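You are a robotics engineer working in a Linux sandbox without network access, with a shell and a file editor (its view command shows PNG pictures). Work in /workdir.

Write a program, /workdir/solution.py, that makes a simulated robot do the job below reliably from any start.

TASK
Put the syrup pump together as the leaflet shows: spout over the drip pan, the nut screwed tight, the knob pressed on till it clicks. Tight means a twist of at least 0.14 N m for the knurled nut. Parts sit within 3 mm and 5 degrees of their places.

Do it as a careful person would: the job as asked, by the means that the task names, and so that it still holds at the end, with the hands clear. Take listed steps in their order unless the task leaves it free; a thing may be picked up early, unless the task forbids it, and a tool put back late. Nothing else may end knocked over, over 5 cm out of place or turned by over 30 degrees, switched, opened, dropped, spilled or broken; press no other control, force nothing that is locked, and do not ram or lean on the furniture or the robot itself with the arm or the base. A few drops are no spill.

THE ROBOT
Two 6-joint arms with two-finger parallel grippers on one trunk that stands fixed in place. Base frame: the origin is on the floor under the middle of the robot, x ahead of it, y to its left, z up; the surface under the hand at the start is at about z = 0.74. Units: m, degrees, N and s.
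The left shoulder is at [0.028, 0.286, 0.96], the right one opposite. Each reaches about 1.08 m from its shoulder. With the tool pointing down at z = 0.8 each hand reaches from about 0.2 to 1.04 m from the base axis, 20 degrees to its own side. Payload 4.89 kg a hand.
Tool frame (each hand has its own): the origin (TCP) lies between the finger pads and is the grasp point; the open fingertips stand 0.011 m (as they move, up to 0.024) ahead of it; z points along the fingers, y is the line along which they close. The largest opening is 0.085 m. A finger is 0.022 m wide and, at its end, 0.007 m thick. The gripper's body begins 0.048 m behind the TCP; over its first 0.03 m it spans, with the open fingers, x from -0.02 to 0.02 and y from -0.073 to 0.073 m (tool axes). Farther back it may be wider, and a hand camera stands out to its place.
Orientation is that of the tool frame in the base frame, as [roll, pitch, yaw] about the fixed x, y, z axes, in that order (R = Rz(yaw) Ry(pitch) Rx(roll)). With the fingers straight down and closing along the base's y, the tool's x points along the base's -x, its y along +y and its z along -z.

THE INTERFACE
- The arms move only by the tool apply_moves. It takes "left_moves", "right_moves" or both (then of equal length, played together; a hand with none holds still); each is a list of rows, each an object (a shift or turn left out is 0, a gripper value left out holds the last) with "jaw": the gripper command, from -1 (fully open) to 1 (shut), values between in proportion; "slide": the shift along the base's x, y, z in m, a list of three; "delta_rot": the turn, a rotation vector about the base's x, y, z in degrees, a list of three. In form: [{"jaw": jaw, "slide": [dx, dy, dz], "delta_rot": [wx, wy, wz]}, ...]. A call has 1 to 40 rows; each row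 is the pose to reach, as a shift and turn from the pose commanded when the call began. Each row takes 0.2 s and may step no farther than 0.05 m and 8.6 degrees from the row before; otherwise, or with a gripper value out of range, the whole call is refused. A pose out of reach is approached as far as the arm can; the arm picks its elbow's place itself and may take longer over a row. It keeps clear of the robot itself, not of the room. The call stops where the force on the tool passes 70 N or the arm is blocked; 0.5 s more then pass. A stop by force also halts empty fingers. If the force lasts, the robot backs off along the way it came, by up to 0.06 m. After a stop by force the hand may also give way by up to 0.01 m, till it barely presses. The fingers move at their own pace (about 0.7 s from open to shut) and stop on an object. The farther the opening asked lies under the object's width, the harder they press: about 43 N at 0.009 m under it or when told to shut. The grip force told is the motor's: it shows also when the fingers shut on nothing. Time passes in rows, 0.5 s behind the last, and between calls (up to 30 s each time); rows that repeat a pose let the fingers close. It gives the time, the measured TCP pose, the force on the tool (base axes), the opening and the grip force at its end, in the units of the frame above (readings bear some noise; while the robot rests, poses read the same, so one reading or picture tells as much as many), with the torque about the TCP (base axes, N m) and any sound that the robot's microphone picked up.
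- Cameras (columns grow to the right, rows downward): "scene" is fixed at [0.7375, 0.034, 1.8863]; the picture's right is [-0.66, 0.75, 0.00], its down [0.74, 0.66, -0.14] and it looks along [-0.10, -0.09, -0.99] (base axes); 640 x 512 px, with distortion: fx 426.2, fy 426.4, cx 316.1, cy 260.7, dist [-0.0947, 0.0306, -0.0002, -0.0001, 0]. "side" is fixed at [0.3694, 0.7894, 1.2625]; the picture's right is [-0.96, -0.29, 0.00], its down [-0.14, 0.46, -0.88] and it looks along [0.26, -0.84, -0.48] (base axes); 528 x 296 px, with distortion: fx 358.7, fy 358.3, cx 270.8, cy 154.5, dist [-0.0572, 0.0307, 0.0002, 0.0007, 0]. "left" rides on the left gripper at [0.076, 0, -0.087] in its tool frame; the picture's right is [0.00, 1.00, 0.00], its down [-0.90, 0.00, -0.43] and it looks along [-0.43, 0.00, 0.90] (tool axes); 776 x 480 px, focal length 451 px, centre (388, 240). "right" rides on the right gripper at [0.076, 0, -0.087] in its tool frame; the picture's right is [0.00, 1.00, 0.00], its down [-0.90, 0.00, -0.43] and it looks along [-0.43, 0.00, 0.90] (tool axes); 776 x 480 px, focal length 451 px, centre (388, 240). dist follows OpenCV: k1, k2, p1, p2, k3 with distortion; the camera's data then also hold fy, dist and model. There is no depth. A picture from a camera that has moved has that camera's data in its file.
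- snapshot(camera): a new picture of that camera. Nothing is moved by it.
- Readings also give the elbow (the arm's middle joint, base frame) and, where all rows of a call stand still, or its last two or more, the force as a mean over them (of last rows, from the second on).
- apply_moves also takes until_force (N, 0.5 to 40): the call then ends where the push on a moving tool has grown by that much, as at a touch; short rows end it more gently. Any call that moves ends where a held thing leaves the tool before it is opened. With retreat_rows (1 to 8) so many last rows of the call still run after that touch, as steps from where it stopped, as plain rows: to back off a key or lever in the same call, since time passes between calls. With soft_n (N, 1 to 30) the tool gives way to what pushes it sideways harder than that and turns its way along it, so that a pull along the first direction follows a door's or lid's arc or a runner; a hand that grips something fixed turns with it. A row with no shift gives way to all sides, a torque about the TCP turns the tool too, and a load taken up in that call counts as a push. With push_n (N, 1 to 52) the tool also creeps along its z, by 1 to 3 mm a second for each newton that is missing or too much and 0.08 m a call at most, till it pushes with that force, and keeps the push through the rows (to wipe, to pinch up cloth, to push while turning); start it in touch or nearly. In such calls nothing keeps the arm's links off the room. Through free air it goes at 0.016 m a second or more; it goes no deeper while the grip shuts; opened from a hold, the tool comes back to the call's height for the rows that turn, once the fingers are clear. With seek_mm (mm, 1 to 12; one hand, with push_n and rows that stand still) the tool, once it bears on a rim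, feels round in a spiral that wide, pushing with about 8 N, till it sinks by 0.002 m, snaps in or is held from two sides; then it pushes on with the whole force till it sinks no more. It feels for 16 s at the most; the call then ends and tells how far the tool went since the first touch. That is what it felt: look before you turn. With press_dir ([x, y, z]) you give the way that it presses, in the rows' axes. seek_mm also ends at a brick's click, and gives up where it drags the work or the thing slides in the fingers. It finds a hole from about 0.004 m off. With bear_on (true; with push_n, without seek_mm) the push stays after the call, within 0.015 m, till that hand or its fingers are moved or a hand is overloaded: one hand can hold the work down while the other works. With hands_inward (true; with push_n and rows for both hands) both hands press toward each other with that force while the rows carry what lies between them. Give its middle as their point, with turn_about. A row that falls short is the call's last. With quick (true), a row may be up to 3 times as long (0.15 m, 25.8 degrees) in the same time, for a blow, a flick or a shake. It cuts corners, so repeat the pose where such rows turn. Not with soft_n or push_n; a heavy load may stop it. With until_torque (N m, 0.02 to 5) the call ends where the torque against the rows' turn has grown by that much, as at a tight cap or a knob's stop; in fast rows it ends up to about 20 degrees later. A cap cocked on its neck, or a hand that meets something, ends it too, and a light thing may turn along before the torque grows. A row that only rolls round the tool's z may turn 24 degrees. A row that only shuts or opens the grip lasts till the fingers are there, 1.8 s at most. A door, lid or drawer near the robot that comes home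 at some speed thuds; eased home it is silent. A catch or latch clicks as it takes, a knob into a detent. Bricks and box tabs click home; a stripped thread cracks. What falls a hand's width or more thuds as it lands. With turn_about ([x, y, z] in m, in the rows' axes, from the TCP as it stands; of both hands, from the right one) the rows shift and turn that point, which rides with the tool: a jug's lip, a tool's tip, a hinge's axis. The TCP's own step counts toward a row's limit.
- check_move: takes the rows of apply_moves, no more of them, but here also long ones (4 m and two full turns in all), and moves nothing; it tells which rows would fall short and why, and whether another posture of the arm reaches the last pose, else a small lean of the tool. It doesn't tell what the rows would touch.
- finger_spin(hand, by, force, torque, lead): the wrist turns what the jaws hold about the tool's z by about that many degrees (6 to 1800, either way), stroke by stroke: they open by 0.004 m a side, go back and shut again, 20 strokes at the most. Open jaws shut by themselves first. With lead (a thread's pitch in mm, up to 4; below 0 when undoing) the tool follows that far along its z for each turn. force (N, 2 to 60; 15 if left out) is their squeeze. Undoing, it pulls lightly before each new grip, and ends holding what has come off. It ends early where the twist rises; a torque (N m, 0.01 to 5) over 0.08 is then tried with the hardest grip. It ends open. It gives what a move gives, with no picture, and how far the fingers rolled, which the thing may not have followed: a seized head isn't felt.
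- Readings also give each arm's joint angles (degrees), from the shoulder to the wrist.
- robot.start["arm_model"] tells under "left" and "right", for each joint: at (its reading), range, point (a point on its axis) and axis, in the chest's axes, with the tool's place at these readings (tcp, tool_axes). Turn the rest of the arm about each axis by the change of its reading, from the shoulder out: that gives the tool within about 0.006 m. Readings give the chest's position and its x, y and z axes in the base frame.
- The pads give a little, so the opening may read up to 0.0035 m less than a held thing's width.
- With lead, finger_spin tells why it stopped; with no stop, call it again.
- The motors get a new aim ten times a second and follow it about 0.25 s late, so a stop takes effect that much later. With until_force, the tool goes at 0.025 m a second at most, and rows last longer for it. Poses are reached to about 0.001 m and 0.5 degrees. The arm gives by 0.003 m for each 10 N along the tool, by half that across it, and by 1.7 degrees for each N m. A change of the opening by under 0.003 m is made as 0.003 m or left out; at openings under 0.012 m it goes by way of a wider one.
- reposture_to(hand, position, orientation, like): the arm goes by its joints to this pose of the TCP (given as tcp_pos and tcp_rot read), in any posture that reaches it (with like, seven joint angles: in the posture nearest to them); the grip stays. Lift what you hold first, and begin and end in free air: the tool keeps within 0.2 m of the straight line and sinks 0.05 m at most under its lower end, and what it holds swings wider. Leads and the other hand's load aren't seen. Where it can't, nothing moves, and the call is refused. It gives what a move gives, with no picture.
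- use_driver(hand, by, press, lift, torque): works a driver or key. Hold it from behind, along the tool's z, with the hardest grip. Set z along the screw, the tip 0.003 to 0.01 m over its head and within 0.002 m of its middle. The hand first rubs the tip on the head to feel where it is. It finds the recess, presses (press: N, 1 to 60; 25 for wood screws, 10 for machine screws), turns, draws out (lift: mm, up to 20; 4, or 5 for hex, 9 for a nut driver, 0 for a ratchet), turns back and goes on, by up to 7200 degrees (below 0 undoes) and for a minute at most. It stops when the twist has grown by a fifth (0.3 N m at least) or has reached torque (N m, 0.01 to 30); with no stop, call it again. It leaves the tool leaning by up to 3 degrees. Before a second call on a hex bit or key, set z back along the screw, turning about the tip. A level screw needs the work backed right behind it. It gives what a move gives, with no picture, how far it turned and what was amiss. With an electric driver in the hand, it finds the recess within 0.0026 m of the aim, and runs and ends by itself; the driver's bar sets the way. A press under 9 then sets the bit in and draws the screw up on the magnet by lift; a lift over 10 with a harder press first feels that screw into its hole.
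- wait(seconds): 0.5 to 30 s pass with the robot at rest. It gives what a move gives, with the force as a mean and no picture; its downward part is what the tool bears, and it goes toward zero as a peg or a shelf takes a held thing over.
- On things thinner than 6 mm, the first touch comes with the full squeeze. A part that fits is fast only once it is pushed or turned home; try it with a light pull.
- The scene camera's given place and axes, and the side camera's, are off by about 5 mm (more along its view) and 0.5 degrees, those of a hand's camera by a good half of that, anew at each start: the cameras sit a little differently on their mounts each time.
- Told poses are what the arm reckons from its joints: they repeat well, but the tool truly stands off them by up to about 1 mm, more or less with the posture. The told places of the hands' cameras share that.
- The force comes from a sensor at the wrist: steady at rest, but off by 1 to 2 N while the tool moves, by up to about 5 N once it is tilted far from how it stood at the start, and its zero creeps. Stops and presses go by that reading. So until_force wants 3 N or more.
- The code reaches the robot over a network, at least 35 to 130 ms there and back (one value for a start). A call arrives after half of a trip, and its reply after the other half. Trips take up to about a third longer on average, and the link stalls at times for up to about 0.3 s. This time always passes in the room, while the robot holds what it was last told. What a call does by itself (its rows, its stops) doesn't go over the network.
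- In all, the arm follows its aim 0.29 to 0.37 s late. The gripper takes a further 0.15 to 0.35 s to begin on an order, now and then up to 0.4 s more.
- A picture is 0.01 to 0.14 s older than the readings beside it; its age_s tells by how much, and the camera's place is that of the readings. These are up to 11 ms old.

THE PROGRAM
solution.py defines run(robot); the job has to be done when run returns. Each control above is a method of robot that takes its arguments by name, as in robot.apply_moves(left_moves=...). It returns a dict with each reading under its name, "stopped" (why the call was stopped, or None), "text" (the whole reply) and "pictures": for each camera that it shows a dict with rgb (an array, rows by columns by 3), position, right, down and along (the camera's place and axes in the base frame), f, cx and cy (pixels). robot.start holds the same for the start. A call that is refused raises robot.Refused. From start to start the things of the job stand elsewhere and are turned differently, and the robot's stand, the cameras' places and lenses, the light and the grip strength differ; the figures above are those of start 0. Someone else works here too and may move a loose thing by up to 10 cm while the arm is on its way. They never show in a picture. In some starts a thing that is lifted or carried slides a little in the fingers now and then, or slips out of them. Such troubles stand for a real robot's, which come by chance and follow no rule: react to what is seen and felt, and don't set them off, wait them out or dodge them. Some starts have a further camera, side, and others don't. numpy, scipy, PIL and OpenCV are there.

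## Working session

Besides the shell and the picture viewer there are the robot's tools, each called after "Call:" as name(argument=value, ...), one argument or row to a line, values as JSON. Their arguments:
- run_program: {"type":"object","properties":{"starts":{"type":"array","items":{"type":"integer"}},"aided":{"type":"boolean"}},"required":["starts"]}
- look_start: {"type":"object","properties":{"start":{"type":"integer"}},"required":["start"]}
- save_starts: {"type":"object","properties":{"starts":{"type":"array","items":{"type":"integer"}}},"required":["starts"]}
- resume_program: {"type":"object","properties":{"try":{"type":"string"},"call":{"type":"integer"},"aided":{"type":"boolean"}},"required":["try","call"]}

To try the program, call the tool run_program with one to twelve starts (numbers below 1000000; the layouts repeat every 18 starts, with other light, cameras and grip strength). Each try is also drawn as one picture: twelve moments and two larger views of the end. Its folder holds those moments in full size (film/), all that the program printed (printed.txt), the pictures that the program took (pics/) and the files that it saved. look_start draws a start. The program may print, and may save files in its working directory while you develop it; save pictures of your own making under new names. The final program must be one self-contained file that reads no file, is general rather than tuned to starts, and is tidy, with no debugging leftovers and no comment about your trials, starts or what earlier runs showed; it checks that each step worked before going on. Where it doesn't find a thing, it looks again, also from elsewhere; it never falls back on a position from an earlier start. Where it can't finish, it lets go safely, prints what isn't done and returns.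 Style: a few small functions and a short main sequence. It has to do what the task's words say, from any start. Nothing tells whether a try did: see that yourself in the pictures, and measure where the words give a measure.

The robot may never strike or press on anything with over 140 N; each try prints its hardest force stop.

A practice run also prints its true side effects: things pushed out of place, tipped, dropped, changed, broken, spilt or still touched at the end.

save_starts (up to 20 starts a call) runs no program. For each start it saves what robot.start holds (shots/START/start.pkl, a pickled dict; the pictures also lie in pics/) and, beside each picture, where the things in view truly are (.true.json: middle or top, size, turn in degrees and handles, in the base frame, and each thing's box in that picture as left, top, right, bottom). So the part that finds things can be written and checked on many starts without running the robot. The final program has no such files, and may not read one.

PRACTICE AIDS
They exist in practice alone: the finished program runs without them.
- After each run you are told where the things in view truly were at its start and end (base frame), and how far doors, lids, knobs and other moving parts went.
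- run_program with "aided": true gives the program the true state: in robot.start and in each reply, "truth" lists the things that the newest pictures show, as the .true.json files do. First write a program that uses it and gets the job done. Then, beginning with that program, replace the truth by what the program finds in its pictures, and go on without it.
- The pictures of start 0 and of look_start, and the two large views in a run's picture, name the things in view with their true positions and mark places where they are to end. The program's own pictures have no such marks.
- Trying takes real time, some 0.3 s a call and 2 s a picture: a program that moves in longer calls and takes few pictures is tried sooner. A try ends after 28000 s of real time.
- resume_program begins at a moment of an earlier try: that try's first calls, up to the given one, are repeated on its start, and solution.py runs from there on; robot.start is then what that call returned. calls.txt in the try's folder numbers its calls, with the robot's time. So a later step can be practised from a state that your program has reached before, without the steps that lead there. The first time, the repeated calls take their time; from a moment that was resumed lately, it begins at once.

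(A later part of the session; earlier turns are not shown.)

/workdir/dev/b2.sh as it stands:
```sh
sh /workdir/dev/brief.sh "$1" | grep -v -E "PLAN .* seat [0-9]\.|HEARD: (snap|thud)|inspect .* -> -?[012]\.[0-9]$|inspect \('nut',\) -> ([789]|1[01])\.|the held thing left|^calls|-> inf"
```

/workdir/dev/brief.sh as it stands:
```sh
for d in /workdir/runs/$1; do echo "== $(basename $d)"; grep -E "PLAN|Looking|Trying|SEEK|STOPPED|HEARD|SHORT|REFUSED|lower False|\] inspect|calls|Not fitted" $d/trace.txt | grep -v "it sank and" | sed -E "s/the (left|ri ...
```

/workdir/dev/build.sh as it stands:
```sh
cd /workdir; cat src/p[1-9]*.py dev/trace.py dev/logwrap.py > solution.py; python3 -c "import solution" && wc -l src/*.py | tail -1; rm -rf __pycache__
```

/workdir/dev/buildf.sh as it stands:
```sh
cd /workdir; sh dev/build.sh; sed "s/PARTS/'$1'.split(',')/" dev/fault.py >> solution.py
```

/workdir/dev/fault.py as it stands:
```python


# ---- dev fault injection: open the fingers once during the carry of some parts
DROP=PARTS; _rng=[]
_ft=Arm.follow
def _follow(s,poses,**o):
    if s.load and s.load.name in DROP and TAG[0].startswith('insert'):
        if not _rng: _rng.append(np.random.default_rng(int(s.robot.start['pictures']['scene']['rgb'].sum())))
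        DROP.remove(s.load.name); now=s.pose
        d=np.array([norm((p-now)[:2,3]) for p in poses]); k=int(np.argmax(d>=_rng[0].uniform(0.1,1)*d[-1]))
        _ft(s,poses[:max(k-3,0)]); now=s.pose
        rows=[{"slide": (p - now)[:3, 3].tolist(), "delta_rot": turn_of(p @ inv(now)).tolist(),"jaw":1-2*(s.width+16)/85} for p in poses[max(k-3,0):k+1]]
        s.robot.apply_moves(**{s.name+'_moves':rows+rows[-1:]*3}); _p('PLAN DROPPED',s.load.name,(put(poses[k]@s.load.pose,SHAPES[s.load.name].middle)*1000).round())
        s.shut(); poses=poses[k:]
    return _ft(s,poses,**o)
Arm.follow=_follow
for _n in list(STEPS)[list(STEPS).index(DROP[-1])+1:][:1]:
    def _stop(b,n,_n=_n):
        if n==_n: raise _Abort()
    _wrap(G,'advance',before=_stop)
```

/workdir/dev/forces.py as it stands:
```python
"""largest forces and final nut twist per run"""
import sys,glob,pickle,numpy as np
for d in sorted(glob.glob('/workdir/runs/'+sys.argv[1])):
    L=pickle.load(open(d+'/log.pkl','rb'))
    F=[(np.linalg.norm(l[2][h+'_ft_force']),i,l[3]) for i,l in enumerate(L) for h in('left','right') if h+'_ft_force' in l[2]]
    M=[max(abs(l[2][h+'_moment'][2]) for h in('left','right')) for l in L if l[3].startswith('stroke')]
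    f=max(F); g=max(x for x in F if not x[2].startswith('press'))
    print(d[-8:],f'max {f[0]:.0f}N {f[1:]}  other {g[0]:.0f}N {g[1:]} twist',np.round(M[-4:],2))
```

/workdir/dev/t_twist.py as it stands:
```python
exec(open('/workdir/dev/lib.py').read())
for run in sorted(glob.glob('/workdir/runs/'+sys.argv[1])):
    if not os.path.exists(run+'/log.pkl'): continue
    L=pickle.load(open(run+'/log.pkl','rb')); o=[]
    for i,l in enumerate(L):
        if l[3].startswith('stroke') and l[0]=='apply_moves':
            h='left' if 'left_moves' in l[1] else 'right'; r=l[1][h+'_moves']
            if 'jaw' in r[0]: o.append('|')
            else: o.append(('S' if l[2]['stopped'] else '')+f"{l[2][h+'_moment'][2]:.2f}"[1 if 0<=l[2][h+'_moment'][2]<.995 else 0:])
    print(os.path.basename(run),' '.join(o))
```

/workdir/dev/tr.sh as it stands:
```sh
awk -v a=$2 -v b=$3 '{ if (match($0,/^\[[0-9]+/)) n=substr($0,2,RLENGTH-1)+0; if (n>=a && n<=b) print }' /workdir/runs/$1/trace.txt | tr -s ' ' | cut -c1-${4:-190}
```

```bash
cd /workdir; cp -r src /tmp/src_036; sh dev/b2.sh "036_*" | cut -c1-150 | grep -v "Looking whether"; python3 dev/forces.py '036*'
```

```text
== 036_start143
[44 130s] PLAN DROPPED jar [746.  58. 884.]
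[94 231s] PLAN nut ASIDE 1.4 left 37 [ 0.  0. 14.] lean 0 0
[148 344s] PLAN SHOVE jar
[197 459s] PLAN SHOVE jar
[250 593s] PLAN SHOVE jar
[315 774s] PLAN body ASIDE 1.6 right 27 [  0. -20.  25.] lean 45 50
[374 934s] PLAN jar seat 11.0 right 3 [  5.  48. 103.] lean 45 45
[455 1083s] PLAN DROPPED body [644. 268. 790.]
== 036_start163
[144 339s] PLAN DROPPED body [694.  66. 966.]
== 036_start166
[47 142s] PLAN DROPPED jar [823.  47. 920.]
[180 422s] PLAN DROPPED body [868.  81. 986.]
[196 461s] PLAN body ASIDE 2.6 left 27 [  0. -20.  25.] lean 20 19
== 036_start171
Trying again: the jar has been moved
[64 178s] PLAN DROPPED jar [724.  52. 919.]
[197 459s] PLAN DROPPED body [738.  13. 983.]
[305 lower ] SEEK [': [0.0007, 0.0021, -0.0071]']
== 036_start174
[46 130s] PLAN DROPPED jar [766. 223. 848.]
[126 275s] PLAN body ASIDE 3.9 left 27 [  0. -20. -30.] lean 27 26
[170 391s] PLAN DROPPED body [689. 115. 849.]
== 036_start175
[46 128s] PLAN DROPPED jar [547. 284. 839.]
[176 394s] PLAN DROPPED body [731. -30. 917.]
== 036_start176
[46 133s] PLAN DROPPED jar [830. 453. 840.]
[88 211s] PLAN SHOVE jar
[131 305s] PLAN SHOVE jar
[176 406s] PLAN SHOVE jar
[220 503s] PLAN jar seat 11.0 left 3 [  5.  48. 103.] lean 45 45
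[307 666s] PLAN DROPPED body [687. 104. 940.]
== 036_start177
[37 114s] PLAN body ASIDE 0.2 right 27 [  0. -20.  25.] lean 38 49
[80 228s] PLAN DROPPED jar [796.  14. 919.]
[178 407s] PLAN DROPPED body [ 715. -145.  930.]
== 036_start178
[50 134s] PLAN DROPPED jar [736.  33. 920.]
[180 393s] PLAN DROPPED body [737. -95. 964.]
[237 lower ] SEEK [': [0.0002, 0.0029, -0.0061]']
== 036_start179
[44 128s] PLAN DROPPED jar [747.  87. 839.]
[103 270s] PLAN SHOVE jar
[198 lower ] SEEK [': [0.0, 0.0098, -0.0027]']
[199 466s]   lower False [ 1.   8.7 65.3]
[236 505s]   lower False [ 2.   0.1 63.2]
Trying again: the jar sits askew in the fingers
[339 722s] PLAN DROPPED body [ 783. -102.  959.]
[357 764s] PLAN body ASIDE 6.3 right 27 [  7. -20. -28.] lean 23 4
start143 max 7N (415, 'press ')  other 6N (328, 'advance jar') twist []
start163 max 9N (105, 'press ')  other 6N (139, 'advance body') twist []
start166 max 6N (140, 'press ')  other 6N (109, 'advance jar') twist []
start171 max 10N (154, 'press ')  other 5N (126, 'advance jar') twist []
start174 max 9N (103, 'press ')  other 5N (201, 'advance body') twist []
start175 max 8N (137, 'press ')  other 5N (130, 'lower ') twist []
start176 max 9N (268, 'press ')  other 4N (304, 'check_load ') twist []
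start177 max 9N (139, 'press ')  other 5N (210, 'check_load ') twist []
start178 max 7N (143, 'press ')  other 6N (114, 'check_load ') twist []
start179 max 9N (198, 'lower ')  other 9N (198, 'lower ') twist []
```

```bash
cd /workdir && sh dev/tr.sh 036_start179 140 310 | cut -c1-170 | grep -v "housing\|leaflet\| stand " | head -50; sh dev/buildf.sh nut,knob
```

```text
[152 390s] locate 11.1 sh 0.80 moved 0.3mm 0.9d jar [715.1 259.9 767.9] yaw 86.2 tilt 89.8 ERR [ 1.1 -1.1 -0.1] yaw -80.0 tilt 90
[152 390s] PLAN jar seat 9.1 left 3 [ 0. 48. 90.] lean 60 30
[166 416s] pre 7.6 sh 0.72 moved 1.5mm 0.2d jar [714.7 261.2 767.9] yaw 24.4 tilt 90.1 ERR [ -0.3 -0.8 -37.1] yaw 103.0 tilt 85
[168 417s] load 2.4 sh 0.40 moved 5.8mm 3.1d jar [715.6 259.5 814.8] yaw -76.1 tilt 86.8 ERR [ 0.6 -2.5 9.8] yaw 103.0 tilt 85
[171 424s] load 2.3 sh 0.47 moved 0.9mm 0.7d jar [719. -70.8 900.9] yaw -89.6 tilt 0.6 ERR [-0. 10.2 2.9] yaw 90.0 tilt 2
[178 430s] load 2.6 sh 0.51 moved 4.3mm 2.3d jar [719.4 -68.9 883.9] yaw -89.5 tilt 2.3 ERR [ 0.4 12.1 1.9] yaw 90.0 tilt 3
[183 434s] load 2.1 sh 0.47 moved 3.5mm 1.8d jar [719.7 -68.6 883.9] yaw -90.1 tilt 1.9 ERR [-0.3 14.4 0.9] yaw 90.0 tilt 5
[188 439s] load 2.5 sh 0.50 moved 2.7mm 1.4d jar [719.8 -68.4 883.5] yaw -89.5 tilt 1.6 ERR [ 0.8 15.6 -0.5] yaw 90.0 tilt 7
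[197 447s] press 6N steps 9 over floor 10.4 -> 4.9 side [0.2 0.9] peak [-1.8, 0.0, 4.1] end [-0.1 0.3 3.8 -0.21 0.02 -0.02]
[198 lower ] SEEK ['the left tool went since the first touch: [0.0, 0.0098, -0.0027]']
[199 466s] lower False [ 1. 8.7 65.3]
[209 480s] load 1.3 sh 0.40 moved 4.2mm 2.3d jar [719.6 -67.4 899.8] yaw -89.5 tilt 2.3 ERR [ 0.6 18.6 -1.2] yaw 90.0 tilt 10
[216 486s] load 1.8 sh 0.44 moved 4.0mm 1.9d jar [718.6 -67.6 884.5] yaw -89.8 tilt 1.6 ERR [ 0.6 20.4 -2.5] yaw 90.0 tilt 12
[221 490s] load 2.2 sh 0.47 moved 2.7mm 0.6d jar [719.8 -68.2 882.7] yaw -90.0 tilt 0.6 ERR [ 0.8 21.8 -5.3] yaw 90.0 tilt 14
[226 495s] load 0.8 sh 0.34 moved 0.6mm 0.2d jar [718.9 -70.2 884.7] yaw -89.5 tilt 0.3 ERR [-0.1 21.8 -6.3] yaw 90.0 tilt 14
[235 503s] press 6N steps 9 over floor 11.2 -> 0.3 side [2.8 0.2] peak [-2.4, 0.0, 3.4] end [-0.6 1.2 1.7 -0.03 0.05 -0.01]
[236 505s] lower False [ 2. 0.1 63.2]
Trying again: the jar sits askew in the fingers
[260 552s] locate 0.5 sh 0.32 moved 4.4mm 2.6d jar [719.8 -67.6 900.9] yaw -90.1 tilt 2.6 ERR [ 165.8 -320.6 110.9] yaw 109.0 tilt 0
[260 552s] locate 11.7 sh 0.82 moved 0.5mm 0.4d jar [554.8 251.1 789.7] yaw 109.8 tilt 0.5 ERR [ 0.8 -1.9 -0.3] yaw 109.0 tilt 0
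[260 552s] PLAN jar seat 0.5 left 56 [ 0. 0. 91.] lean 0 0
[274 584s] pre 11.1 sh 0.83 moved 1.6mm 0.4d jar [554.3 252.5 789.6] yaw 109.5 tilt 0.1 ERR [ 0.3 0.5 -50.4] yaw 109.0 tilt 0
[276 585s] load 9.7 sh 0.80 moved 0.6mm 0.1d jar [554. 251.9 839.6] yaw 109.6 tilt 0.1 ERR [-0. -0.1 -0.4] yaw 109.0 tilt 0
[279 592s] load 9.4 sh 0.78 moved 0.6mm 0.1d jar [719.6 -69.9 900.9] yaw 90.4 tilt 0.2 ERR [-0.4 0.1 -0.1] yaw 90.0 tilt 0
[286 599s] load 9.5 sh 0.78 moved 0.5mm 0.1d jar [720.7 -69.9 884.2] yaw 90.4 tilt 0.2 ERR [-0.3 0.1 0.2] yaw 90.0 tilt 0
[293 607s] press 6N steps 7 over floor 10.5 -> -0.9 side [-0.1 0.1] peak [-0.3, -0.3, -0.3] end [ 0.3 0. -0.2 0. 0.07 -0.03]
[295 614s] lower True [0.2 0.1 2.2]
[303 622s] press 8N steps 8 over floor 5.2 -> 2.4 side [-1.1 -0.6] peak [0.9, -0.9, 7.0] end [ 1.3 -1.2 4.5 0.07 -0.23 -0.05]
 1356 total
```

Call:
run_program(
  starts=[180,181,182,183,184,185,186,187,188,189,190,191],
  aided=true,
)

```text
start 180: the program ran to its end; ended at 965 s after 465 calls; force stops 0; side effects: none; picture: runs/037_start180/film.png
truly, at the start (base frame, m): syrup jar middle [0.633, 0.136, 0.79], turned -14.0 degrees; pump body middle [0.712, -0.427, 0.766], turned -15.0 degrees; plunger middle [0.647, -0.256, 0.805], turned -69.0 degrees; knurled nut middle [0.514, 0.292, 0.749], turned 163.0 degrees; pump knob middle [0.411, -0.365, 0.754], turned -57.0 degrees; pump stand middle [0.63, -0.211, 0.79], turned -69.0 degrees
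truly, at the end (base frame, m): syrup jar middle [0.62, -0.02, 0.81], turned 89.0 degrees; pump body middle [0.588, -0.019, 0.841], turned -91.0 degrees; plunger middle [0.639, -0.021, 0.897], turned 62.0 degrees; knurled nut middle [0.639, -0.02, 0.902], turned 83.0 degrees; pump knob middle [0.639, -0.022, 0.957], turned 17.0 degrees
The pump is put together.

start 181: the program ran to its end; ended at 1042 s after 496 calls; force stops 0; side effects: none; picture: runs/037_start181/film.png
truly, at the start (base frame, m): syrup jar middle [0.837, 0.078, 0.79], turned 20.0 degrees; pump body middle [0.703, -0.175, 0.772], turned 167.0 degrees; plunger middle [0.79, -0.173, 0.806], turned -103.0 degrees; knurled nut middle [0.805, 0.188, 0.749], turned -164.0 degrees; pump knob middle [0.801, -0.308, 0.754], turned 17.0 degrees; pump stand middle [0.793, -0.123, 0.79], turned -103.0 degrees; leaflet middle [1.023, 0.148, 0.873], turned -91.0 degrees
truly, at the end (base frame, m): syrup jar middle [0.72, 0.08, 0.81], turned -91.0 degrees; pump body middle [0.689, 0.08, 0.841], turned -91.0 degrees; plunger middle [0.74, 0.079, 0.897], turned 8.0 degrees; knurled nut middle [0.74, 0.079, 0.902], turned -84.0 degrees; pump knob middle [0.74, 0.079, 0.957], turned -70.0 degrees
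The pump is put together.

start 182: the program ran to its end; ended at 1525 s after 671 calls; force stops 0; side effects: none; picture: runs/037_start182/film.png
truly, at the start (base frame, m): syrup jar middle [0.691, 0.045, 0.79], turned 74.0 degrees; pump body middle [0.881, 0.023, 0.766], turned -177.0 degrees; plunger middle [0.713, -0.334, 0.805], turned -76.0 degrees; knurled nut middle [0.57, 0.175, 0.749], turned 37.0 degrees; pump knob middle [0.642, -0.586, 0.754], turned -123.0 degrees; pump stand middle [0.702, -0.288, 0.79], turned -76.0 degrees
truly, at the end (base frame, m): syrup jar middle [0.77, -0.12, 0.81], turned -91.0 degrees; pump body middle [0.739, -0.119, 0.841], turned -92.0 degrees; plunger middle [0.791, -0.121, 0.897], turned 95.0 degrees; knurled nut middle [0.791, -0.121, 0.902], turned 41.0 degrees; pump knob middle [0.791, -0.121, 0.957], turned -45.0 degrees
The pump is put together.

start 183: the program ran to its end; ended at 1149 s after 547 calls; force stops 0; side effects: none; picture: runs/037_start183/film.png
truly, at the start (base frame, m): syrup jar middle [0.82, 0.186, 0.79], turned 71.0 degrees; pump body middle [0.821, 0.077, 0.766], turned 93.0 degrees; plunger middle [0.761, -0.277, 0.805], turned -71.0 degrees; knurled nut middle [0.826, 0.274, 0.749], turned 115.0 degrees; pump knob middle [0.957, -0.293, 0.754], turned -10.0 degrees; pump stand middle [0.745, -0.232, 0.79], turned -71.0 degrees
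truly, at the end (base frame, m): syrup jar middle [0.82, -0.07, 0.81], turned 89.0 degrees; pump body middle [0.788, -0.069, 0.841], turned -92.0 degrees; plunger middle [0.84, -0.07, 0.897], turned 53.0 degrees; knurled nut middle [0.839, -0.071, 0.902], turned -131.0 degrees; pump knob middle [0.84, -0.07, 0.957], turned 102.0 degrees
The pump is put together.

start 184: the program ran to its end; ended at 1207 s after 542 calls; force stops 0; side effects: none; picture: runs/037_start184/film.png
truly, at the start (base frame, m): syrup jar middle [0.743, 0.335, 0.79], turned 133.0 degrees; pump body middle [0.816, 0.225, 0.766], turned 142.0 degrees; plunger middle [0.806, -0.199, 0.805], turned -105.0 degrees; knurled nut middle [0.928, 0.489, 0.749], turned 55.0 degrees; pump knob middle [0.811, -0.318, 0.754], turned -4.0 degrees; pump stand middle [0.818, -0.153, 0.79], turned -105.0 degrees
truly, at the end (base frame, m): syrup jar middle [0.82, 0.03, 0.81], turned -91.0 degrees; pump body middle [0.789, 0.03, 0.841], turned -92.0 degrees; plunger middle [0.841, 0.029, 0.897], turned 12.0 degrees; knurled nut middle [0.84, 0.029, 0.902], turned 11.0 degrees; pump knob middle [0.841, 0.029, 0.957], turned 93.0 degrees
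The pump is put together.

start 185: the program ran to its end; ended at 1217 s after 586 calls; force stops 0; side effects: none; picture: runs/037_start185/film.png
truly, at the start (base frame, m): syrup jar middle [0.908, 0.342, 0.79], turned 154.0 degrees; pump body middle [0.817, -0.273, 0.772], turned 63.0 degrees; plunger middle [0.882, -0.204, 0.806], turned -56.0 degrees; knurled nut middle [0.759, 0.211, 0.749], turned -10.0 degrees; pump knob middle [0.826, -0.541, 0.754], turned 18.0 degrees; pump stand middle [0.857, -0.171, 0.79], turned -57.0 degrees
truly, at the end (base frame, m): syrup jar middle [0.769, -0.02, 0.81], turned -90.0 degrees; pump body middle [0.738, -0.019, 0.841], turned -91.0 degrees; plunger middle [0.789, -0.02, 0.897], turned -96.0 degrees; knurled nut middle [0.789, -0.02, 0.902], turned -55.0 degrees; pump knob middle [0.788, -0.019, 0.957], turned 174.0 degrees
The pump is put together.

start 186: the program ran to its end; ended at 1097 s after 504 calls; force stops 0; side effects: none; picture: runs/037_start186/film.png
truly, at the start (base frame, m): syrup jar middle [0.884, 0.245, 0.79], turned -111.0 degrees; pump body middle [0.793, 0.158, 0.766], turned 78.0 degrees; plunger middle [0.778, -0.314, 0.805], turned -62.0 degrees; knurled nut middle [0.638, 0.164, 0.749], turned 173.0 degrees; pump knob middle [0.685, -0.529, 0.754], turned 59.0 degrees; pump stand middle [0.755, -0.272, 0.79], turned -62.0 degrees
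truly, at the end (base frame, m): syrup jar middle [0.82, -0.07, 0.81], turned -91.0 degrees; pump body middle [0.789, -0.069, 0.841], turned -92.0 degrees; plunger middle [0.84, -0.071, 0.897], turned 27.0 degrees; knurled nut middle [0.84, -0.071, 0.902], turned -21.0 degrees; pump knob middle [0.84, -0.071, 0.957], turned 56.0 degrees
The pump is put together.

start 187: the program ran to its end; ended at 933 s after 466 calls; force stops 0; side effects: none; picture: runs/037_start187/film.png
truly, at the start (base frame, m): syrup jar middle [0.663, 0.127, 0.79], turned -27.0 degrees; pump body middle [0.534, -0.262, 0.766], turned -157.0 degrees; plunger middle [0.782, -0.293, 0.805], turned -94.0 degrees; knurled nut middle [0.659, 0.353, 0.749], turned 72.0 degrees; pump knob middle [0.697, -0.424, 0.754], turned 18.0 degrees; pump stand middle [0.785, -0.245, 0.79], turned -94.0 degrees; leaflet middle [0.988, -0.108, 0.873], turned -83.0 degrees
truly, at the end (base frame, m): syrup jar middle [0.72, -0.07, 0.81], turned 89.0 degrees; pump body middle [0.689, -0.07, 0.841], turned -91.0 degrees; plunger middle [0.74, -0.071, 0.897], turned -163.0 degrees; knurled nut middle [0.74, -0.071, 0.902], turned 44.0 degrees; pump knob middle [0.74, -0.071, 0.957], turned -45.0 degrees
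The pump is put together.

start 188: the program ran to its end; ended at 1141 s after 522 calls; force stops 0; side effects: none; picture: runs/037_start188/film.png
truly, at the start (base frame, m): syrup jar middle [0.768, 0.194, 0.79], turned -173.0 degrees; pump body middle [0.631, -0.267, 0.766], turned -58.0 degrees; plunger middle [0.783, -0.297, 0.805], turned -93.0 degrees; knurled nut middle [0.656, 0.186, 0.749], turned 168.0 degrees; pump knob middle [0.614, -0.357, 0.754], turned 143.0 degrees; pump stand middle [0.786, -0.249, 0.79], turned -93.0 degrees
truly, at the end (base frame, m): syrup jar middle [0.72, -0.07, 0.81], turned -91.0 degrees; pump body middle [0.688, -0.069, 0.841], turned -92.0 degrees; plunger middle [0.74, -0.071, 0.897], turned 75.0 degrees; knurled nut middle [0.739, -0.071, 0.902], turned 155.0 degrees; pump knob middle [0.74, -0.071, 0.957], turned 94.0 degrees
The pump is put together.

start 189: the program ran to its end; ended at 931 s after 438 calls; force stops 0; side effects: none; picture: runs/037_start189/film.png
truly, at the start (base frame, m): syrup jar middle [0.714, 0.235, 0.79], turned -136.0 degrees; pump body middle [0.89, -0.05, 0.766], turned 142.0 degrees; plunger middle [0.755, -0.188, 0.805], turned -90.0 degrees; knurled nut middle [0.622, 0.14, 0.749], turned 88.0 degrees; pump knob middle [0.675, -0.261, 0.754], turned -166.0 degrees; pump stand middle [0.755, -0.14, 0.79], turned -90.0 degrees
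truly, at the end (base frame, m): syrup jar middle [0.72, 0.03, 0.81], turned 89.0 degrees; pump body middle [0.69, 0.031, 0.841], turned -92.0 degrees; plunger middle [0.741, 0.029, 0.897], turned -131.0 degrees; knurled nut middle [0.741, 0.029, 0.902], turned 162.0 degrees; pump knob middle [0.741, 0.029, 0.957], turned -143.0 degrees
The pump is put together.

start 190: the program ran to its end; ended at 1943 s after 738 calls; force stops 0; side effects: none; picture: runs/037_start190/film.png
truly, at the start (base frame, m): syrup jar middle [0.397, -0.048, 0.79], turned 80.0 degrees; pump body middle [0.437, -0.165, 0.765], turned -99.0 degrees; plunger middle [0.694, -0.344, 0.805], turned -92.0 degrees; knurled nut middle [0.543, 0.058, 0.749], turned 146.0 degrees; pump knob middle [0.594, -0.424, 0.754], turned 40.0 degrees; pump stand middle [0.696, -0.296, 0.79], turned -92.0 degrees; leaflet middle [0.902, -0.013, 0.873], turned -89.0 degrees
truly, at the end (base frame, m): syrup jar middle [0.62, -0.12, 0.81], turned 89.0 degrees; pump body middle [0.589, -0.119, 0.841], turned -92.0 degrees; plunger middle [0.641, -0.12, 0.897], turned -13.0 degrees; knurled nut middle [0.64, -0.121, 0.902], turned -65.0 degrees; pump knob middle [0.641, -0.12, 0.957], turned -170.0 degrees
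The pump is put together.

start 191: the program ran to its end; ended at 1074 s after 499 calls; force stops 0; side effects: none; picture: runs/037_start191/film.png
truly, at the start (base frame, m): syrup jar middle [0.632, 0.367, 0.79], turned 45.0 degrees; pump body middle [0.425, -0.297, 0.766], turned 7.0 degrees; plunger middle [0.584, -0.348, 0.805], turned -88.0 degrees; knurled nut middle [0.723, 0.067, 0.749], turned 0.0 degrees; pump knob middle [0.712, -0.443, 0.754], turned -151.0 degrees; pump stand middle [0.583, -0.3, 0.79], turned -88.0 degrees
truly, at the end (base frame, m): syrup jar middle [0.67, -0.12, 0.81], turned -91.0 degrees; pump body middle [0.638, -0.119, 0.841], turned -92.0 degrees; plunger middle [0.689, -0.121, 0.897], turned 170.0 degrees; knurled nut middle [0.689, -0.121, 0.902], turned -76.0 degrees; pump knob middle [0.689, -0.121, 0.957], turned 156.0 degrees
The pump is put together.
```

```bash
cd /workdir; sh dev/b2.sh "037_*" | cut -c1-150 | grep -v "Looking whether"; python3 dev/forces.py '037*'; python3 dev/t_twist.py '037*'
```

```text
== 037_start180
[236 486s] PLAN DROPPED nut [644.  36. 999.]
[369 766s] PLAN DROPPED knob [ 602. -203.  884.]
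[386 794s] PLAN knob ASIDE 7.9 right 39 [ 0.  7. 10.] lean 45 55
== 037_start181
[241 510s] PLAN DROPPED nut [790. 145. 959.]
[259 546s] PLAN nut ASIDE 14.4 right 37 [-10.   0.   4.] lean 0 0
[415 894s] PLAN DROPPED knob [764.  40. 995.]
== 037_start182
[359 894s] PLAN DROPPED nut [639. 119. 800.]
[413 1003s] PLAN nut ASIDE 6.9 left 37 [-1.  2.  0.] lean 30 60
Trying again: the fingers missed the nut
[432 1044s] PLAN nut ASIDE 6.8 left 37 [1. 2. 0.] lean 30 60
Trying again: the nut left the fingers
[571 1342s] PLAN DROPPED knob [ 803. -209.  905.]
[589 1372s] PLAN knob ASIDE 9.2 right 39 [-4. -6. 10.] lean 45 55
[653 lower ] SEEK [': [-0.0003, -0.0007, -0.0108]']
== 037_start183
[311 651s] PLAN DROPPED nut [876.  49. 875.]
[329 687s] PLAN nut ASIDE 6.8 left 37 [ 3. -2.  1.] lean 45 45
[471 1007s] PLAN DROPPED knob [ 906. -165.  947.]
== 037_start184
[243 515s] PLAN DROPPED nut [937. 346. 799.]
[375 806s] PLAN DROPPED knob [ 839.   29. 1004.]
[393 838s] PLAN SHOVE knob
[410 897s] PLAN SHOVE knob
[428 960s] PLAN knob ASIDE 46.4 right 39 [ 1. -2.  8.] lean 15 15
[455 1036s] PLAN knob ASIDE 7.2 left 39 [-0. -7. 10.] lean 45 55
== 037_start185
[139 323s] PLAN body ASIDE 3.7 right 27 [  0. -20. -30.] lean 19 11
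Trying again: the body sits askew in the fingers
Trying again: the fingers missed the nut
[351 748s] PLAN DROPPED nut [796.   5. 998.]
[369 784s] PLAN nut ASIDE 6.9 left 37 [ 2. -1.  0.] lean 30 60
[513 1102s] PLAN DROPPED knob [ 858. -418.  803.]
== 037_start186
[209 444s] inspect ('plunger',) -> 6.0
[272 603s] PLAN DROPPED nut [795.  17. 888.]
[290 641s] PLAN nut ASIDE 6.7 left 37 [3. 2. 1.] lean 45 45
[431 974s] PLAN DROPPED knob [ 771. -446.  804.]
== 037_start187
[197 lower ] SEEK [': [0.0007, 0.0023, -0.0537]']
[249 506s] PLAN DROPPED nut [718. 287. 799.]
Trying again: the knob has been moved
[398 825s] PLAN DROPPED knob [ 696. -336.  804.]
== 037_start188
[240 511s] PLAN DROPPED nut [698. 111. 800.]
Trying again: the fingers missed the knob
[396 853s] PLAN DROPPED knob [ 748. -149.  986.]
[414 884s] PLAN knob ASIDE 44.6 right 39 [ 0.  0. 13.] lean 0 0
[439 952s] PLAN knob ASIDE 8.8 left 39 [-0. -7. 10.] lean 45 55
== 037_start189
[363 801s] PLAN DROPPED knob [756. -72. 891.]
== 037_start190
Trying again: the jar has been moved
[263 541s] PLAN DROPPED nut [623. -63. 998.]
[400 848s] PLAN DROPPED knob [ 647. -147. 1003.]
[465 1081s] PLAN SHOVE knob
Trying again: no hand gets at the knob
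[524 1326s] PLAN SHOVE knob
Trying again: the knob has been moved
Trying again: the knob sits askew in the fingers
== 037_start191
[239 501s] PLAN DROPPED nut [702. -99. 999.]
[257 538s] PLAN nut ASIDE 7.0 left 37 [1. 2. 0.] lean 30 60
[405 891s] PLAN DROPPED knob [ 731. -290.  803.]
[421 920s] PLAN knob ASIDE 9.6 right 39 [-6.  4. 10.] lean 45 55
start180 max 25N (201, 'press ')  other 14N (192, 'lower ') twist [0.28 0.29 0.29 0.58]
start181 max 31N (481, 'press ')  other 9N (195, 'lower ') twist [0.21 0.09 0.08 0.36]
start182 max 25N (321, 'press ')  other 13N (313, 'lower ') twist [0.19 0.08 0.24 0.6 ]
start183 max 26N (273, 'press ')  other 14N (266, 'lower ') twist [0.25 0.24 0.24 0.31]
start184 max 25N (204, 'press ')  other 8N (196, 'lower ') twist [0.25 0.26 0.26 0.39]
start185 max 24N (284, 'press ')  other 13N (277, 'lower ') twist [0.21 0.23 0.22 0.25]
start186 max 31N (233, 'press ')  other 11N (190, 'lower ') twist [0.25 0.24 0.2  0.57]
start187 max 25N (213, 'press ')  other 5N (321, 'stroke ') twist [0.25 0.21 0.23 0.46]
start188 max 26N (201, 'press ')  other 11N (191, 'lower ') twist [0.26 0.27 0.26 0.35]
start189 max 25N (196, 'press ')  other 10N (187, 'lower ') twist [0.22 0.25 0.25 0.48]
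start190 max 26N (727, 'press ')  other 8N (214, 'lower ') twist [0.24 0.25 0.24 0.82]
start191 max 26N (202, 'press ')  other 7N (192, 'lower ') twist [0.22 0.23 0.23 0.41]
037_start180 | .07 | .06 | .05 | S-0.18 .14 .21 .28 .28 .29 .29 .58
037_start181 | .05 | .04 | .05 | S-0.18 .03 .21 .23 .23 .26 .25 .25 .27 .21 .09 .08 .36
037_start182 | .04 | .04 | .04 | S-0.20 .09 .21 .26 .23 .26 .26 .24 .26 .19 .08 .24 .60
037_start183 | .02 | .03 | .03 | S-0.20 .09 .19 .21 .24 .25 .24 .24 .31
037_start184 | .04 | .03 | .04 | S-0.20 .08 .19 .22 .24 .25 .26 .26 .39
037_start185 | .02 | .01 | .02 | S-0.17 .13 .15 .19 .18 .21 .23 .22 .25
037_start186 | .04 | .02 | .04 | S-0.20 .09 .19 .22 .23 .25 .24 .20 .57
037_start187 | -0.01 | .03 | .00 | S-0.20 .02 .20 .22 .21 .25 .21 .23 .46
037_start188 | .05 | .05 | .05 | S-0.20 .09 .23 .25 .26 .27 .26 .35
037_start189 | .04 | .05 | .04 | S-0.13 .08 .22 .25 .25 .48
037_start190 | .04 | .04 | .05 | S-0.22 .07 .22 .26 .24 .25 .24 .82
037_start191 | .00 | .01 | .03 | S-0.18 .13 .15 .18 .19 .20 .22 .23 .23 .41
```

```bash
cd /workdir && sh dev/tr.sh 037_start186 175 250 | cut -c1-170 | grep -v "housing\|leaflet\| stand " | head -30; sh dev/tr.sh 037_start185 130 200 | cut -c1-170 | grep -v "housing\|leaflet\| stand " | head -30; sh dev/buildf.sh plunger
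```

```text
[181 406s] load 7.1 sh 0.75 moved 1.0mm 0.2d plunger [839.7 -70.5 969.3] yaw 119.4 tilt 0.1 ERR [-0.3 0.5 1.3] yaw 27.0 tilt 0
[189 416s] press 17N steps 8 over floor 10.7 -> -0.4 side [-0.5 -0.6] peak [-0.9, -1.1, 7.1] end [ 0.5 -0.1 3.4 0.02 0.01 0.01]
[191 423s] lower True [-1. -0.6 3.6]
[201 433s] press 25N steps 10 over floor 6.6 -> 0.5 side [-0.1 0. ] peak [-1.6, -1.2, 25.6] end [ 2.3 -0.6 6.9 0.15 -0.11 0.06]
[209 444s] inspect 5.0 sh 0.62 moved 5.9mm 1.1d plunger [842.2 -69.8 906.1] yaw 89.4 tilt 1.1 ERR [2.2 1.2 8.1] yaw 27.0 tilt 0
[209 444s] inspect 7.9 sh 0.59 moved 0.7mm 0.2d body [791.5 -69.9 843.4] yaw 89.3 tilt 0.2 ERR [2.5 0.1 2.4] yaw -91.0 tilt 0
[209 444s] inspect ('plunger',) -> 6.0
[235 495s] press 35N steps 15 over floor 10.0 -> -2.4 side [-0.8 -0.3] peak [-1.2, 0.6, 31.2] end [ 2.8 1.2 7.5 0.04 -0.17 0. ]
[243 507s] inspect 5.5 sh 0.70 moved 1.2mm 0.3d plunger [840.2 -70.3 899.3] yaw 89.4 tilt 0.3 ERR [0.2 0.7 1.3] yaw 27.0 tilt 0
[243 507s] inspect 8.6 sh 0.63 moved 1.4mm 0.2d body [790.3 -69.9 844. ] yaw 89.0 tilt 0.2 ERR [1.3 0.1 3. ] yaw -91.0 tilt 0
[243 507s] inspect ('plunger',) -> -1.4
[139 323s] locate 8.2 sh 0.54 moved 1.5mm 2.2d body [ 841.1 -231.4 774.4] yaw -86.1 tilt 70.9 ERR [ 0.1 7.6 -12.6] yaw 40.0 tilt 73
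[139 323s] locate 8.1 sh 0.66 moved 5.4mm 8.0d plunger [ 878.7 -207.3 806. ] yaw 149.6 tilt 1.0 ERR [-1.3 0.7 1. ] yaw -58.0 tilt 0
[139 323s] PLAN body ASIDE 3.7 right 27 [ 0. -20. -30.] lean 19 11
[148 365s] pre 1.8 sh 0.37 moved 3.5mm 1.0d body [ 843.7 -234. 774.4] yaw -86.9 tilt 70.9 ERR [ 1.7 4. -62.6] yaw 41.0 tilt 73
Trying again: the body sits askew in the fingers
[163 396s] locate 0.7 sh 0.32 moved 4.3mm 9.6d body [ 843.6 -237. 832.8] yaw -114.5 tilt 70.9 ERR [239.6 23. 66.8] yaw 89.0 tilt 79
[163 396s] locate 11.6 sh 0.73 moved 0.2mm 0.2d body [ 601.6 -260.2 767.6] yaw -93.2 tilt 79.6 ERR [-2.4 -0.2 1.6] yaw 89.0 tilt 79
[163 396s] PLAN body seat 2.3 left 27 [ 0. -20. 25.] lean 51 30
[171 420s] sight 6.3 sh 0.67 moved 1.3mm 0.3d jar [768.8 -19.5 810.3] yaw 90.5 tilt 0.1 ERR [-1.2 0.5 0.3] yaw -90.0 tilt 0
[180 440s] pre 6.2 sh 0.61 moved 1.8mm 0.5d body [ 603. -261.3 767.7] yaw -91.6 tilt 79.3 ERR [ -2. -1.3 -47.3] yaw 88.0 tilt 79
[182 441s] load 5.0 sh 0.56 moved 0.9mm 0.6d body [ 603.5 -261.4 816.2] yaw -90.0 tilt 78.5 ERR [-1.5 -1.4 1.2] yaw 88.0 tilt 79
[186 453s] load 4.9 sh 0.62 moved 0.5mm 0.3d body [739. -20.5 945.8] yaw 90.9 tilt 0.4 ERR [1. 0.5 0.8] yaw -89.0 tilt 0
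[193 464s] load 2.2 sh 0.44 moved 4.6mm 7.4d body [739.9 -26.6 847.2] yaw 92.4 tilt 6.8 ERR [ 1.9 -5.6 1.2] yaw -89.0 tilt 1
[198 470s] load 4.0 sh 0.59 moved 2.8mm 5.1d body [738.1 -14.9 850.2] yaw 89.3 tilt 4.8 ERR [0.1 0.1 0.2] yaw -91.0 tilt 5
 1356 total
```

Call:
run_program(
  starts=[192,193,194,195,196,197,198,199,200,201,202,203],
  aided=true,
)

```text
start 192: the program ran to its end; ended at 589 s after 275 calls; force stops 0; side effects: none; picture: runs/038_start192/film.png
truly, at the start (base frame, m): syrup jar middle [0.738, 0.258, 0.79], turned 55.0 degrees; pump body middle [0.998, 0.052, 0.766], turned 3.0 degrees; plunger middle [0.905, -0.271, 0.805], turned -70.0 degrees; knurled nut middle [0.851, 0.243, 0.749], turned -27.0 degrees; pump knob middle [0.75, -0.316, 0.754], turned 147.0 degrees; pump stand middle [0.889, -0.226, 0.79], turned -70.0 degrees
truly, at the end (base frame, m): syrup jar middle [0.82, -0.02, 0.81], turned 89.0 degrees; pump body middle [0.79, -0.019, 0.841], turned -91.0 degrees; plunger middle [0.841, -0.021, 0.898], turned 18.0 degrees; knurled nut middle [0.851, 0.243, 0.749], turned -27.0 degrees; pump knob middle [0.75, -0.316, 0.754], turned 147.0 degrees
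ABORT

start 193: the program ran to its end; ended at 566 s after 253 calls; force stops 0; side effects: none; picture: runs/038_start193/film.png
truly, at the start (base frame, m): syrup jar middle [0.479, 0.334, 0.79], turned 127.0 degrees; pump body middle [0.597, -0.146, 0.766], turned -156.0 degrees; plunger middle [0.773, -0.167, 0.805], turned -89.0 degrees; knurled nut middle [0.76, 0.326, 0.749], turned 168.0 degrees; pump knob middle [0.47, -0.256, 0.754], turned 128.0 degrees; pump stand middle [0.772, -0.119, 0.79], turned -89.0 degrees
truly, at the end (base frame, m): syrup jar middle [0.671, 0.03, 0.81], turned 89.0 degrees; pump body middle [0.64, 0.03, 0.841], turned -91.0 degrees; plunger middle [0.691, 0.029, 0.898], turned 8.0 degrees; knurled nut middle [0.76, 0.326, 0.749], turned 168.0 degrees; pump knob middle [0.47, -0.256, 0.754], turned 128.0 degrees; leaflet middle [0.982, 0.04, 0.873], turned -84.0 degrees
ABORT

start 194: the program ran to its end; ended at 525 s after 260 calls; force stops 0; side effects: none; picture: runs/038_start194/film.png
truly, at the start (base frame, m): syrup jar middle [0.803, 0.537, 0.79], turned 53.0 degrees; pump body middle [0.642, 0.119, 0.765], turned -76.0 degrees; plunger middle [0.946, -0.059, 0.805], turned -121.0 degrees; knurled nut middle [0.761, 0.37, 0.749], turned -165.0 degrees; pump knob middle [0.868, -0.245, 0.754], turned -161.0 degrees
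truly, at the end (base frame, m): syrup jar middle [0.82, 0.08, 0.81], turned 90.0 degrees; pump body middle [0.789, 0.081, 0.841], turned -91.0 degrees; plunger middle [0.84, 0.08, 0.898], turned 180.0 degrees; knurled nut middle [0.761, 0.37, 0.749], turned -165.0 degrees; pump knob middle [0.868, -0.245, 0.754], turned -161.0 degrees
ABORT

start 195: the program ran to its end; ended at 660 s after 301 calls; force stops 0; side effects: none; picture: runs/038_start195/film.png
truly, at the start (base frame, m): syrup jar middle [0.761, 0.296, 0.79], turned -73.0 degrees; pump body middle [0.737, -0.129, 0.821], turned 165.0 degrees; plunger middle [0.805, -0.288, 0.805], turned -90.0 degrees; knurled nut middle [0.557, 0.204, 0.749], turned 64.0 degrees; pump knob middle [0.838, -0.434, 0.754], turned 113.0 degrees; pump stand middle [0.805, -0.24, 0.79], turned -90.0 degrees
truly, at the end (base frame, m): syrup jar middle [0.771, -0.069, 0.81], turned -90.0 degrees; pump body middle [0.74, -0.069, 0.841], turned -90.0 degrees; plunger middle [0.791, -0.069, 0.898], turned -66.0 degrees; knurled nut middle [0.557, 0.204, 0.749], turned 64.0 degrees; pump knob middle [0.868, -0.481, 0.76], turned -93.0 degrees
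ABORT

start 196: the program ran to its end; ended at 694 s after 304 calls; force stops 0; side effects: none; picture: runs/038_start196/film.png
truly, at the start (base frame, m): syrup jar middle [0.748, 0.195, 0.79], turned 84.0 degrees; pump body middle [0.751, -0.307, 0.766], turned -112.0 degrees; plunger middle [0.884, -0.167, 0.805], turned -64.0 degrees; knurled nut middle [0.714, 0.352, 0.749], turned -52.0 degrees; pump knob middle [0.555, -0.112, 0.754], turned -177.0 degrees
truly, at the end (base frame, m): syrup jar middle [0.72, -0.019, 0.81], turned 90.0 degrees; pump body middle [0.688, -0.019, 0.841], turned -90.0 degrees; plunger middle [0.739, -0.018, 0.898], turned 165.0 degrees; knurled nut middle [0.714, 0.352, 0.749], turned -52.0 degrees; pump knob middle [0.555, -0.112, 0.754], turned -177.0 degrees
ABORT

start 197: the program ran to its end; ended at 595 s after 282 calls; force stops 0; side effects: none; picture: runs/038_start197/film.png
truly, at the start (base frame, m): syrup jar middle [0.684, 0.315, 0.79], turned 89.0 degrees; pump body middle [0.834, -0.136, 0.807], turned -163.0 degrees; plunger middle [0.755, -0.288, 0.805], turned -90.0 degrees; knurled nut middle [0.71, 0.133, 0.749], turned 30.0 degrees; pump knob middle [0.65, -0.384, 0.754], turned -106.0 degrees; pump stand middle [0.755, -0.24, 0.79], turned -90.0 degrees
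truly, at the end (base frame, m): syrup jar middle [0.721, -0.07, 0.81], turned 90.0 degrees; pump body middle [0.69, -0.07, 0.841], turned -90.0 degrees; plunger middle [0.741, -0.07, 0.898], turned -55.0 degrees; knurled nut middle [0.71, 0.133, 0.749], turned 30.0 degrees; pump knob middle [0.65, -0.384, 0.754], turned -106.0 degrees; pump stand middle [0.755, -0.24, 0.79], turned -90.0 degrees
ABORT

start 198: the program ran to its end; ended at 667 s after 312 calls; force stops 0; side effects: none; picture: runs/038_start198/film.png
truly, at the start (base frame, m): syrup jar middle [0.633, 0.136, 0.79], turned -14.0 degrees; pump body middle [0.712, -0.427, 0.766], turned -15.0 degrees; plunger middle [0.647, -0.256, 0.805], turned -69.0 degrees; knurled nut middle [0.514, 0.292, 0.749], turned 163.0 degrees; pump knob middle [0.411, -0.365, 0.754], turned -57.0 degrees; leaflet middle [0.955, 0.124, 0.873], turned -96.0 degrees; pump stand middle [0.63, -0.211, 0.79], turned -69.0 degrees
truly, at the end (base frame, m): syrup jar middle [0.62, -0.02, 0.81], turned -91.0 degrees; pump body middle [0.589, -0.019, 0.841], turned -92.0 degrees; plunger middle [0.64, -0.021, 0.898], turned -164.0 degrees; knurled nut middle [0.514, 0.292, 0.749], turned 163.0 degrees; pump knob middle [0.411, -0.365, 0.754], turned -57.0 degrees
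ABORT

start 199: the program ran to its end; ended at 655 s after 288 calls; force stops 0; side effects: none; picture: runs/038_start199/film.png
truly, at the start (base frame, m): syrup jar middle [0.837, 0.078, 0.79], turned 20.0 degrees; pump body middle [0.703, -0.175, 0.772], turned 167.0 degrees; plunger middle [0.79, -0.173, 0.806], turned -103.0 degrees; knurled nut middle [0.805, 0.188, 0.749], turned -164.0 degrees; pump knob middle [0.801, -0.308, 0.754], turned 17.0 degrees; pump stand middle [0.793, -0.123, 0.79], turned -103.0 degrees
truly, at the end (base frame, m): syrup jar middle [0.72, 0.079, 0.81], turned -90.0 degrees; pump body middle [0.689, 0.078, 0.841], turned -90.0 degrees; plunger middle [0.74, 0.078, 0.898], turned -169.0 degrees; knurled nut middle [0.805, 0.188, 0.749], turned -164.0 degrees; pump knob middle [0.801, -0.308, 0.754], turned 17.0 degrees; pump stand middle [0.793, -0.123, 0.79], turned -103.0 degrees
ABORT

start 200: the program ran to its end; ended at 628 s after 277 calls; force stops 0; side effects: none; picture: runs/038_start200/film.png
truly, at the start (base frame, m): syrup jar middle [0.691, 0.045, 0.79], turned 74.0 degrees; pump body middle [0.881, 0.023, 0.766], turned -177.0 degrees; plunger middle [0.713, -0.334, 0.805], turned -76.0 degrees; knurled nut middle [0.57, 0.175, 0.749], turned 37.0 degrees; pump knob middle [0.642, -0.586, 0.754], turned -123.0 degrees; pump stand middle [0.702, -0.288, 0.79], turned -76.0 degrees
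truly, at the end (base frame, m): syrup jar middle [0.77, -0.119, 0.81], turned 90.0 degrees; pump body middle [0.739, -0.119, 0.841], turned -90.0 degrees; plunger middle [0.79, -0.119, 0.898], turned 164.0 degrees; knurled nut middle [0.57, 0.175, 0.749], turned 37.0 degrees; pump knob middle [0.642, -0.586, 0.754], turned -123.0 degrees
ABORT

start 201: the program ran to its end; ended at 670 s after 328 calls; force stops 0; side effects: none; picture: runs/038_start201/film.png
truly, at the start (base frame, m): syrup jar middle [0.82, 0.186, 0.79], turned 71.0 degrees; pump body middle [0.821, 0.077, 0.766], turned 93.0 degrees; plunger middle [0.761, -0.277, 0.805], turned -71.0 degrees; knurled nut middle [0.826, 0.274, 0.749], turned 115.0 degrees; pump knob middle [0.957, -0.293, 0.754], turned -10.0 degrees; pump stand middle [0.745, -0.232, 0.79], turned -71.0 degrees
truly, at the end (base frame, m): syrup jar middle [0.82, -0.069, 0.81], turned 90.0 degrees; pump body middle [0.788, -0.069, 0.841], turned -90.0 degrees; plunger middle [0.839, -0.069, 0.898], turned 3.0 degrees; knurled nut middle [0.826, 0.274, 0.749], turned 115.0 degrees; pump knob middle [0.959, -0.295, 0.754], turned -8.0 degrees; leaflet middle [1.104, 0.009, 0.873], turned -79.0 degrees
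ABORT

start 202: the program ran to its end; ended at 713 s after 319 calls; force stops 0; side effects: none; picture: runs/038_start202/film.png
truly, at the start (base frame, m): syrup jar middle [0.743, 0.335, 0.79], turned 133.0 degrees; pump body middle [0.816, 0.225, 0.766], turned 142.0 degrees; plunger middle [0.806, -0.199, 0.805], turned -105.0 degrees; knurled nut middle [0.928, 0.489, 0.749], turned 55.0 degrees; pump knob middle [0.811, -0.318, 0.754], turned -4.0 degrees; pump stand middle [0.818, -0.153, 0.79], turned -105.0 degrees
truly, at the end (base frame, m): syrup jar middle [0.82, 0.03, 0.81], turned -89.0 degrees; pump body middle [0.789, 0.03, 0.841], turned -89.0 degrees; plunger middle [0.84, 0.03, 0.898], turned 116.0 degrees; knurled nut middle [0.928, 0.489, 0.749], turned 55.0 degrees; pump knob middle [0.811, -0.318, 0.754], turned -4.0 degrees; pump stand middle [0.818, -0.153, 0.79], turned -105.0 degrees
ABORT

start 203: the program ran to its end; ended at 897 s after 336 calls; force stops 0; side effects: none; picture: runs/038_start203/film.png
truly, at the start (base frame, m): syrup jar middle [0.908, 0.342, 0.79], turned 154.0 degrees; pump body middle [0.817, -0.273, 0.772], turned 63.0 degrees; plunger middle [0.882, -0.204, 0.806], turned -55.0 degrees; knurled nut middle [0.759, 0.212, 0.749], turned -10.0 degrees; pump knob middle [0.826, -0.541, 0.754], turned 18.0 degrees; pump stand middle [0.857, -0.171, 0.79], turned -57.0 degrees
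truly, at the end (base frame, m): syrup jar middle [0.769, -0.02, 0.81], turned -90.0 degrees; pump body middle [0.738, -0.019, 0.841], turned -90.0 degrees; plunger middle [0.789, -0.02, 0.898], turned 4.0 degrees; knurled nut middle [0.759, 0.212, 0.749], turned -10.0 degrees; pump knob middle [0.826, -0.541, 0.754], turned 18.0 degrees; pump stand middle [0.858, -0.171, 0.79], turned -57.0 degrees
ABORT
```

```bash
cd /workdir; sh dev/b2.sh "038_*" | cut -c1-150 | grep -v "Looking whether"; python3 dev/forces.py '038*'; diff -r src /tmp/src_036 && echo same
```

```text
== 038_start192
[92 211s] PLAN body ASIDE 3.9 left 27 [  0. -20. -30.] lean 26 26
[200 466s] PLAN DROPPED plunger [ 901. -221.  937.]
== 038_start193
[173 406s] PLAN DROPPED plunger [690.  30. 994.]
== 038_start194
[180 397s] PLAN DROPPED plunger [858.  60. 997.]
== 038_start195
[37 116s] PLAN body ASIDE 0.1 right 27 [  0. -20.  25.] lean 37 50
[160 lower ] SEEK [': [0.0003, 0.0, -0.0053]']
Trying again: the plunger left the fingers
[229 537s] PLAN DROPPED plunger [ 817. -212.  936.]
== 038_start196
[217 546s] PLAN DROPPED plunger [ 839. -104.  935.]
[274 lower ] SEEK [': [0.0008, -0.002, -0.0505]']
== 038_start197
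[171 392s] PLAN DROPPED plunger [739. -70. 996.]
[188 426s] PLAN plunger seat 11.0 left 12 [ -7.   0. 106.] lean 16 75
[240 529s] inspect ('plunger',) -> 23.6
== 038_start198
Trying again: the body left the fingers
Trying again: the body left the fingers
[239 547s] PLAN DROPPED plunger [ 660. -193.  935.]
== 038_start199
[174 406s] PLAN DROPPED plunger [763.  32. 990.]
[192 443s] PLAN plunger ASIDE 13.3 left 12 [-8.  0. 84.] lean 1 0
== 038_start200
[178 411s] PLAN DROPPED plunger [ 740. -301.  937.]
[195 445s] PLAN plunger ASIDE 16.0 right 12 [-7. -2. 97.] lean 15 15
== 038_start201
[179 404s] PLAN DROPPED plunger [ 809. -192.  937.]
[231 512s] PLAN plunger seat 10.2 right 12 [-7. -2. 99.] lean 19 75
[269 lower ] SEEK [': [-0.0002, -0.0001, -0.0014]']
[270 592s]   lower False [ 2.4  2.  63.9]
== 038_start202
[210 502s] PLAN DROPPED plunger [ 822. -141.  937.]
== 038_start203
[180 433s] PLAN DROPPED plunger [ 871. -169.  937.]
[197 469s] PLAN SHOVE plunger
[215 542s] PLAN SHOVE plunger
[235 623s] PLAN SHOVE plunger
[256 710s] PLAN SHOVE plunger
[274 784s] PLAN plunger seat 10.1 left 12 [ -6.   0. 101.] lean 30 60
start192 max 25N (264, 'press ')  other 13N (258, 'lower ') twist []
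start193 max 24N (242, 'press ')  other 13N (235, 'lower ') twist []
start194 max 25N (249, 'press ')  other 14N (242, 'lower ') twist []
start195 max 25N (292, 'press ')  other 14N (285, 'lower ') twist []
start196 max 26N (292, 'press ')  other 6N (103, 'advance body') twist []
start197 max 28N (273, 'press ')  other 11N (229, 'lower ') twist []
start198 max 26N (303, 'press ')  other 8N (294, 'lower ') twist []
start199 max 24N (273, 'press ')  other 7N (266, 'lower ') twist []
start200 max 15N (264, 'press ')  other 14N (259, 'lower ') twist []
start201 max 25N (316, 'press ')  other 17N (309, 'lower ') twist []
start202 max 27N (308, 'press ')  other 15N (302, 'lower ') twist []
start203 max 26N (324, 'press ')  other 10N (315, 'lower ') twist []
same
```

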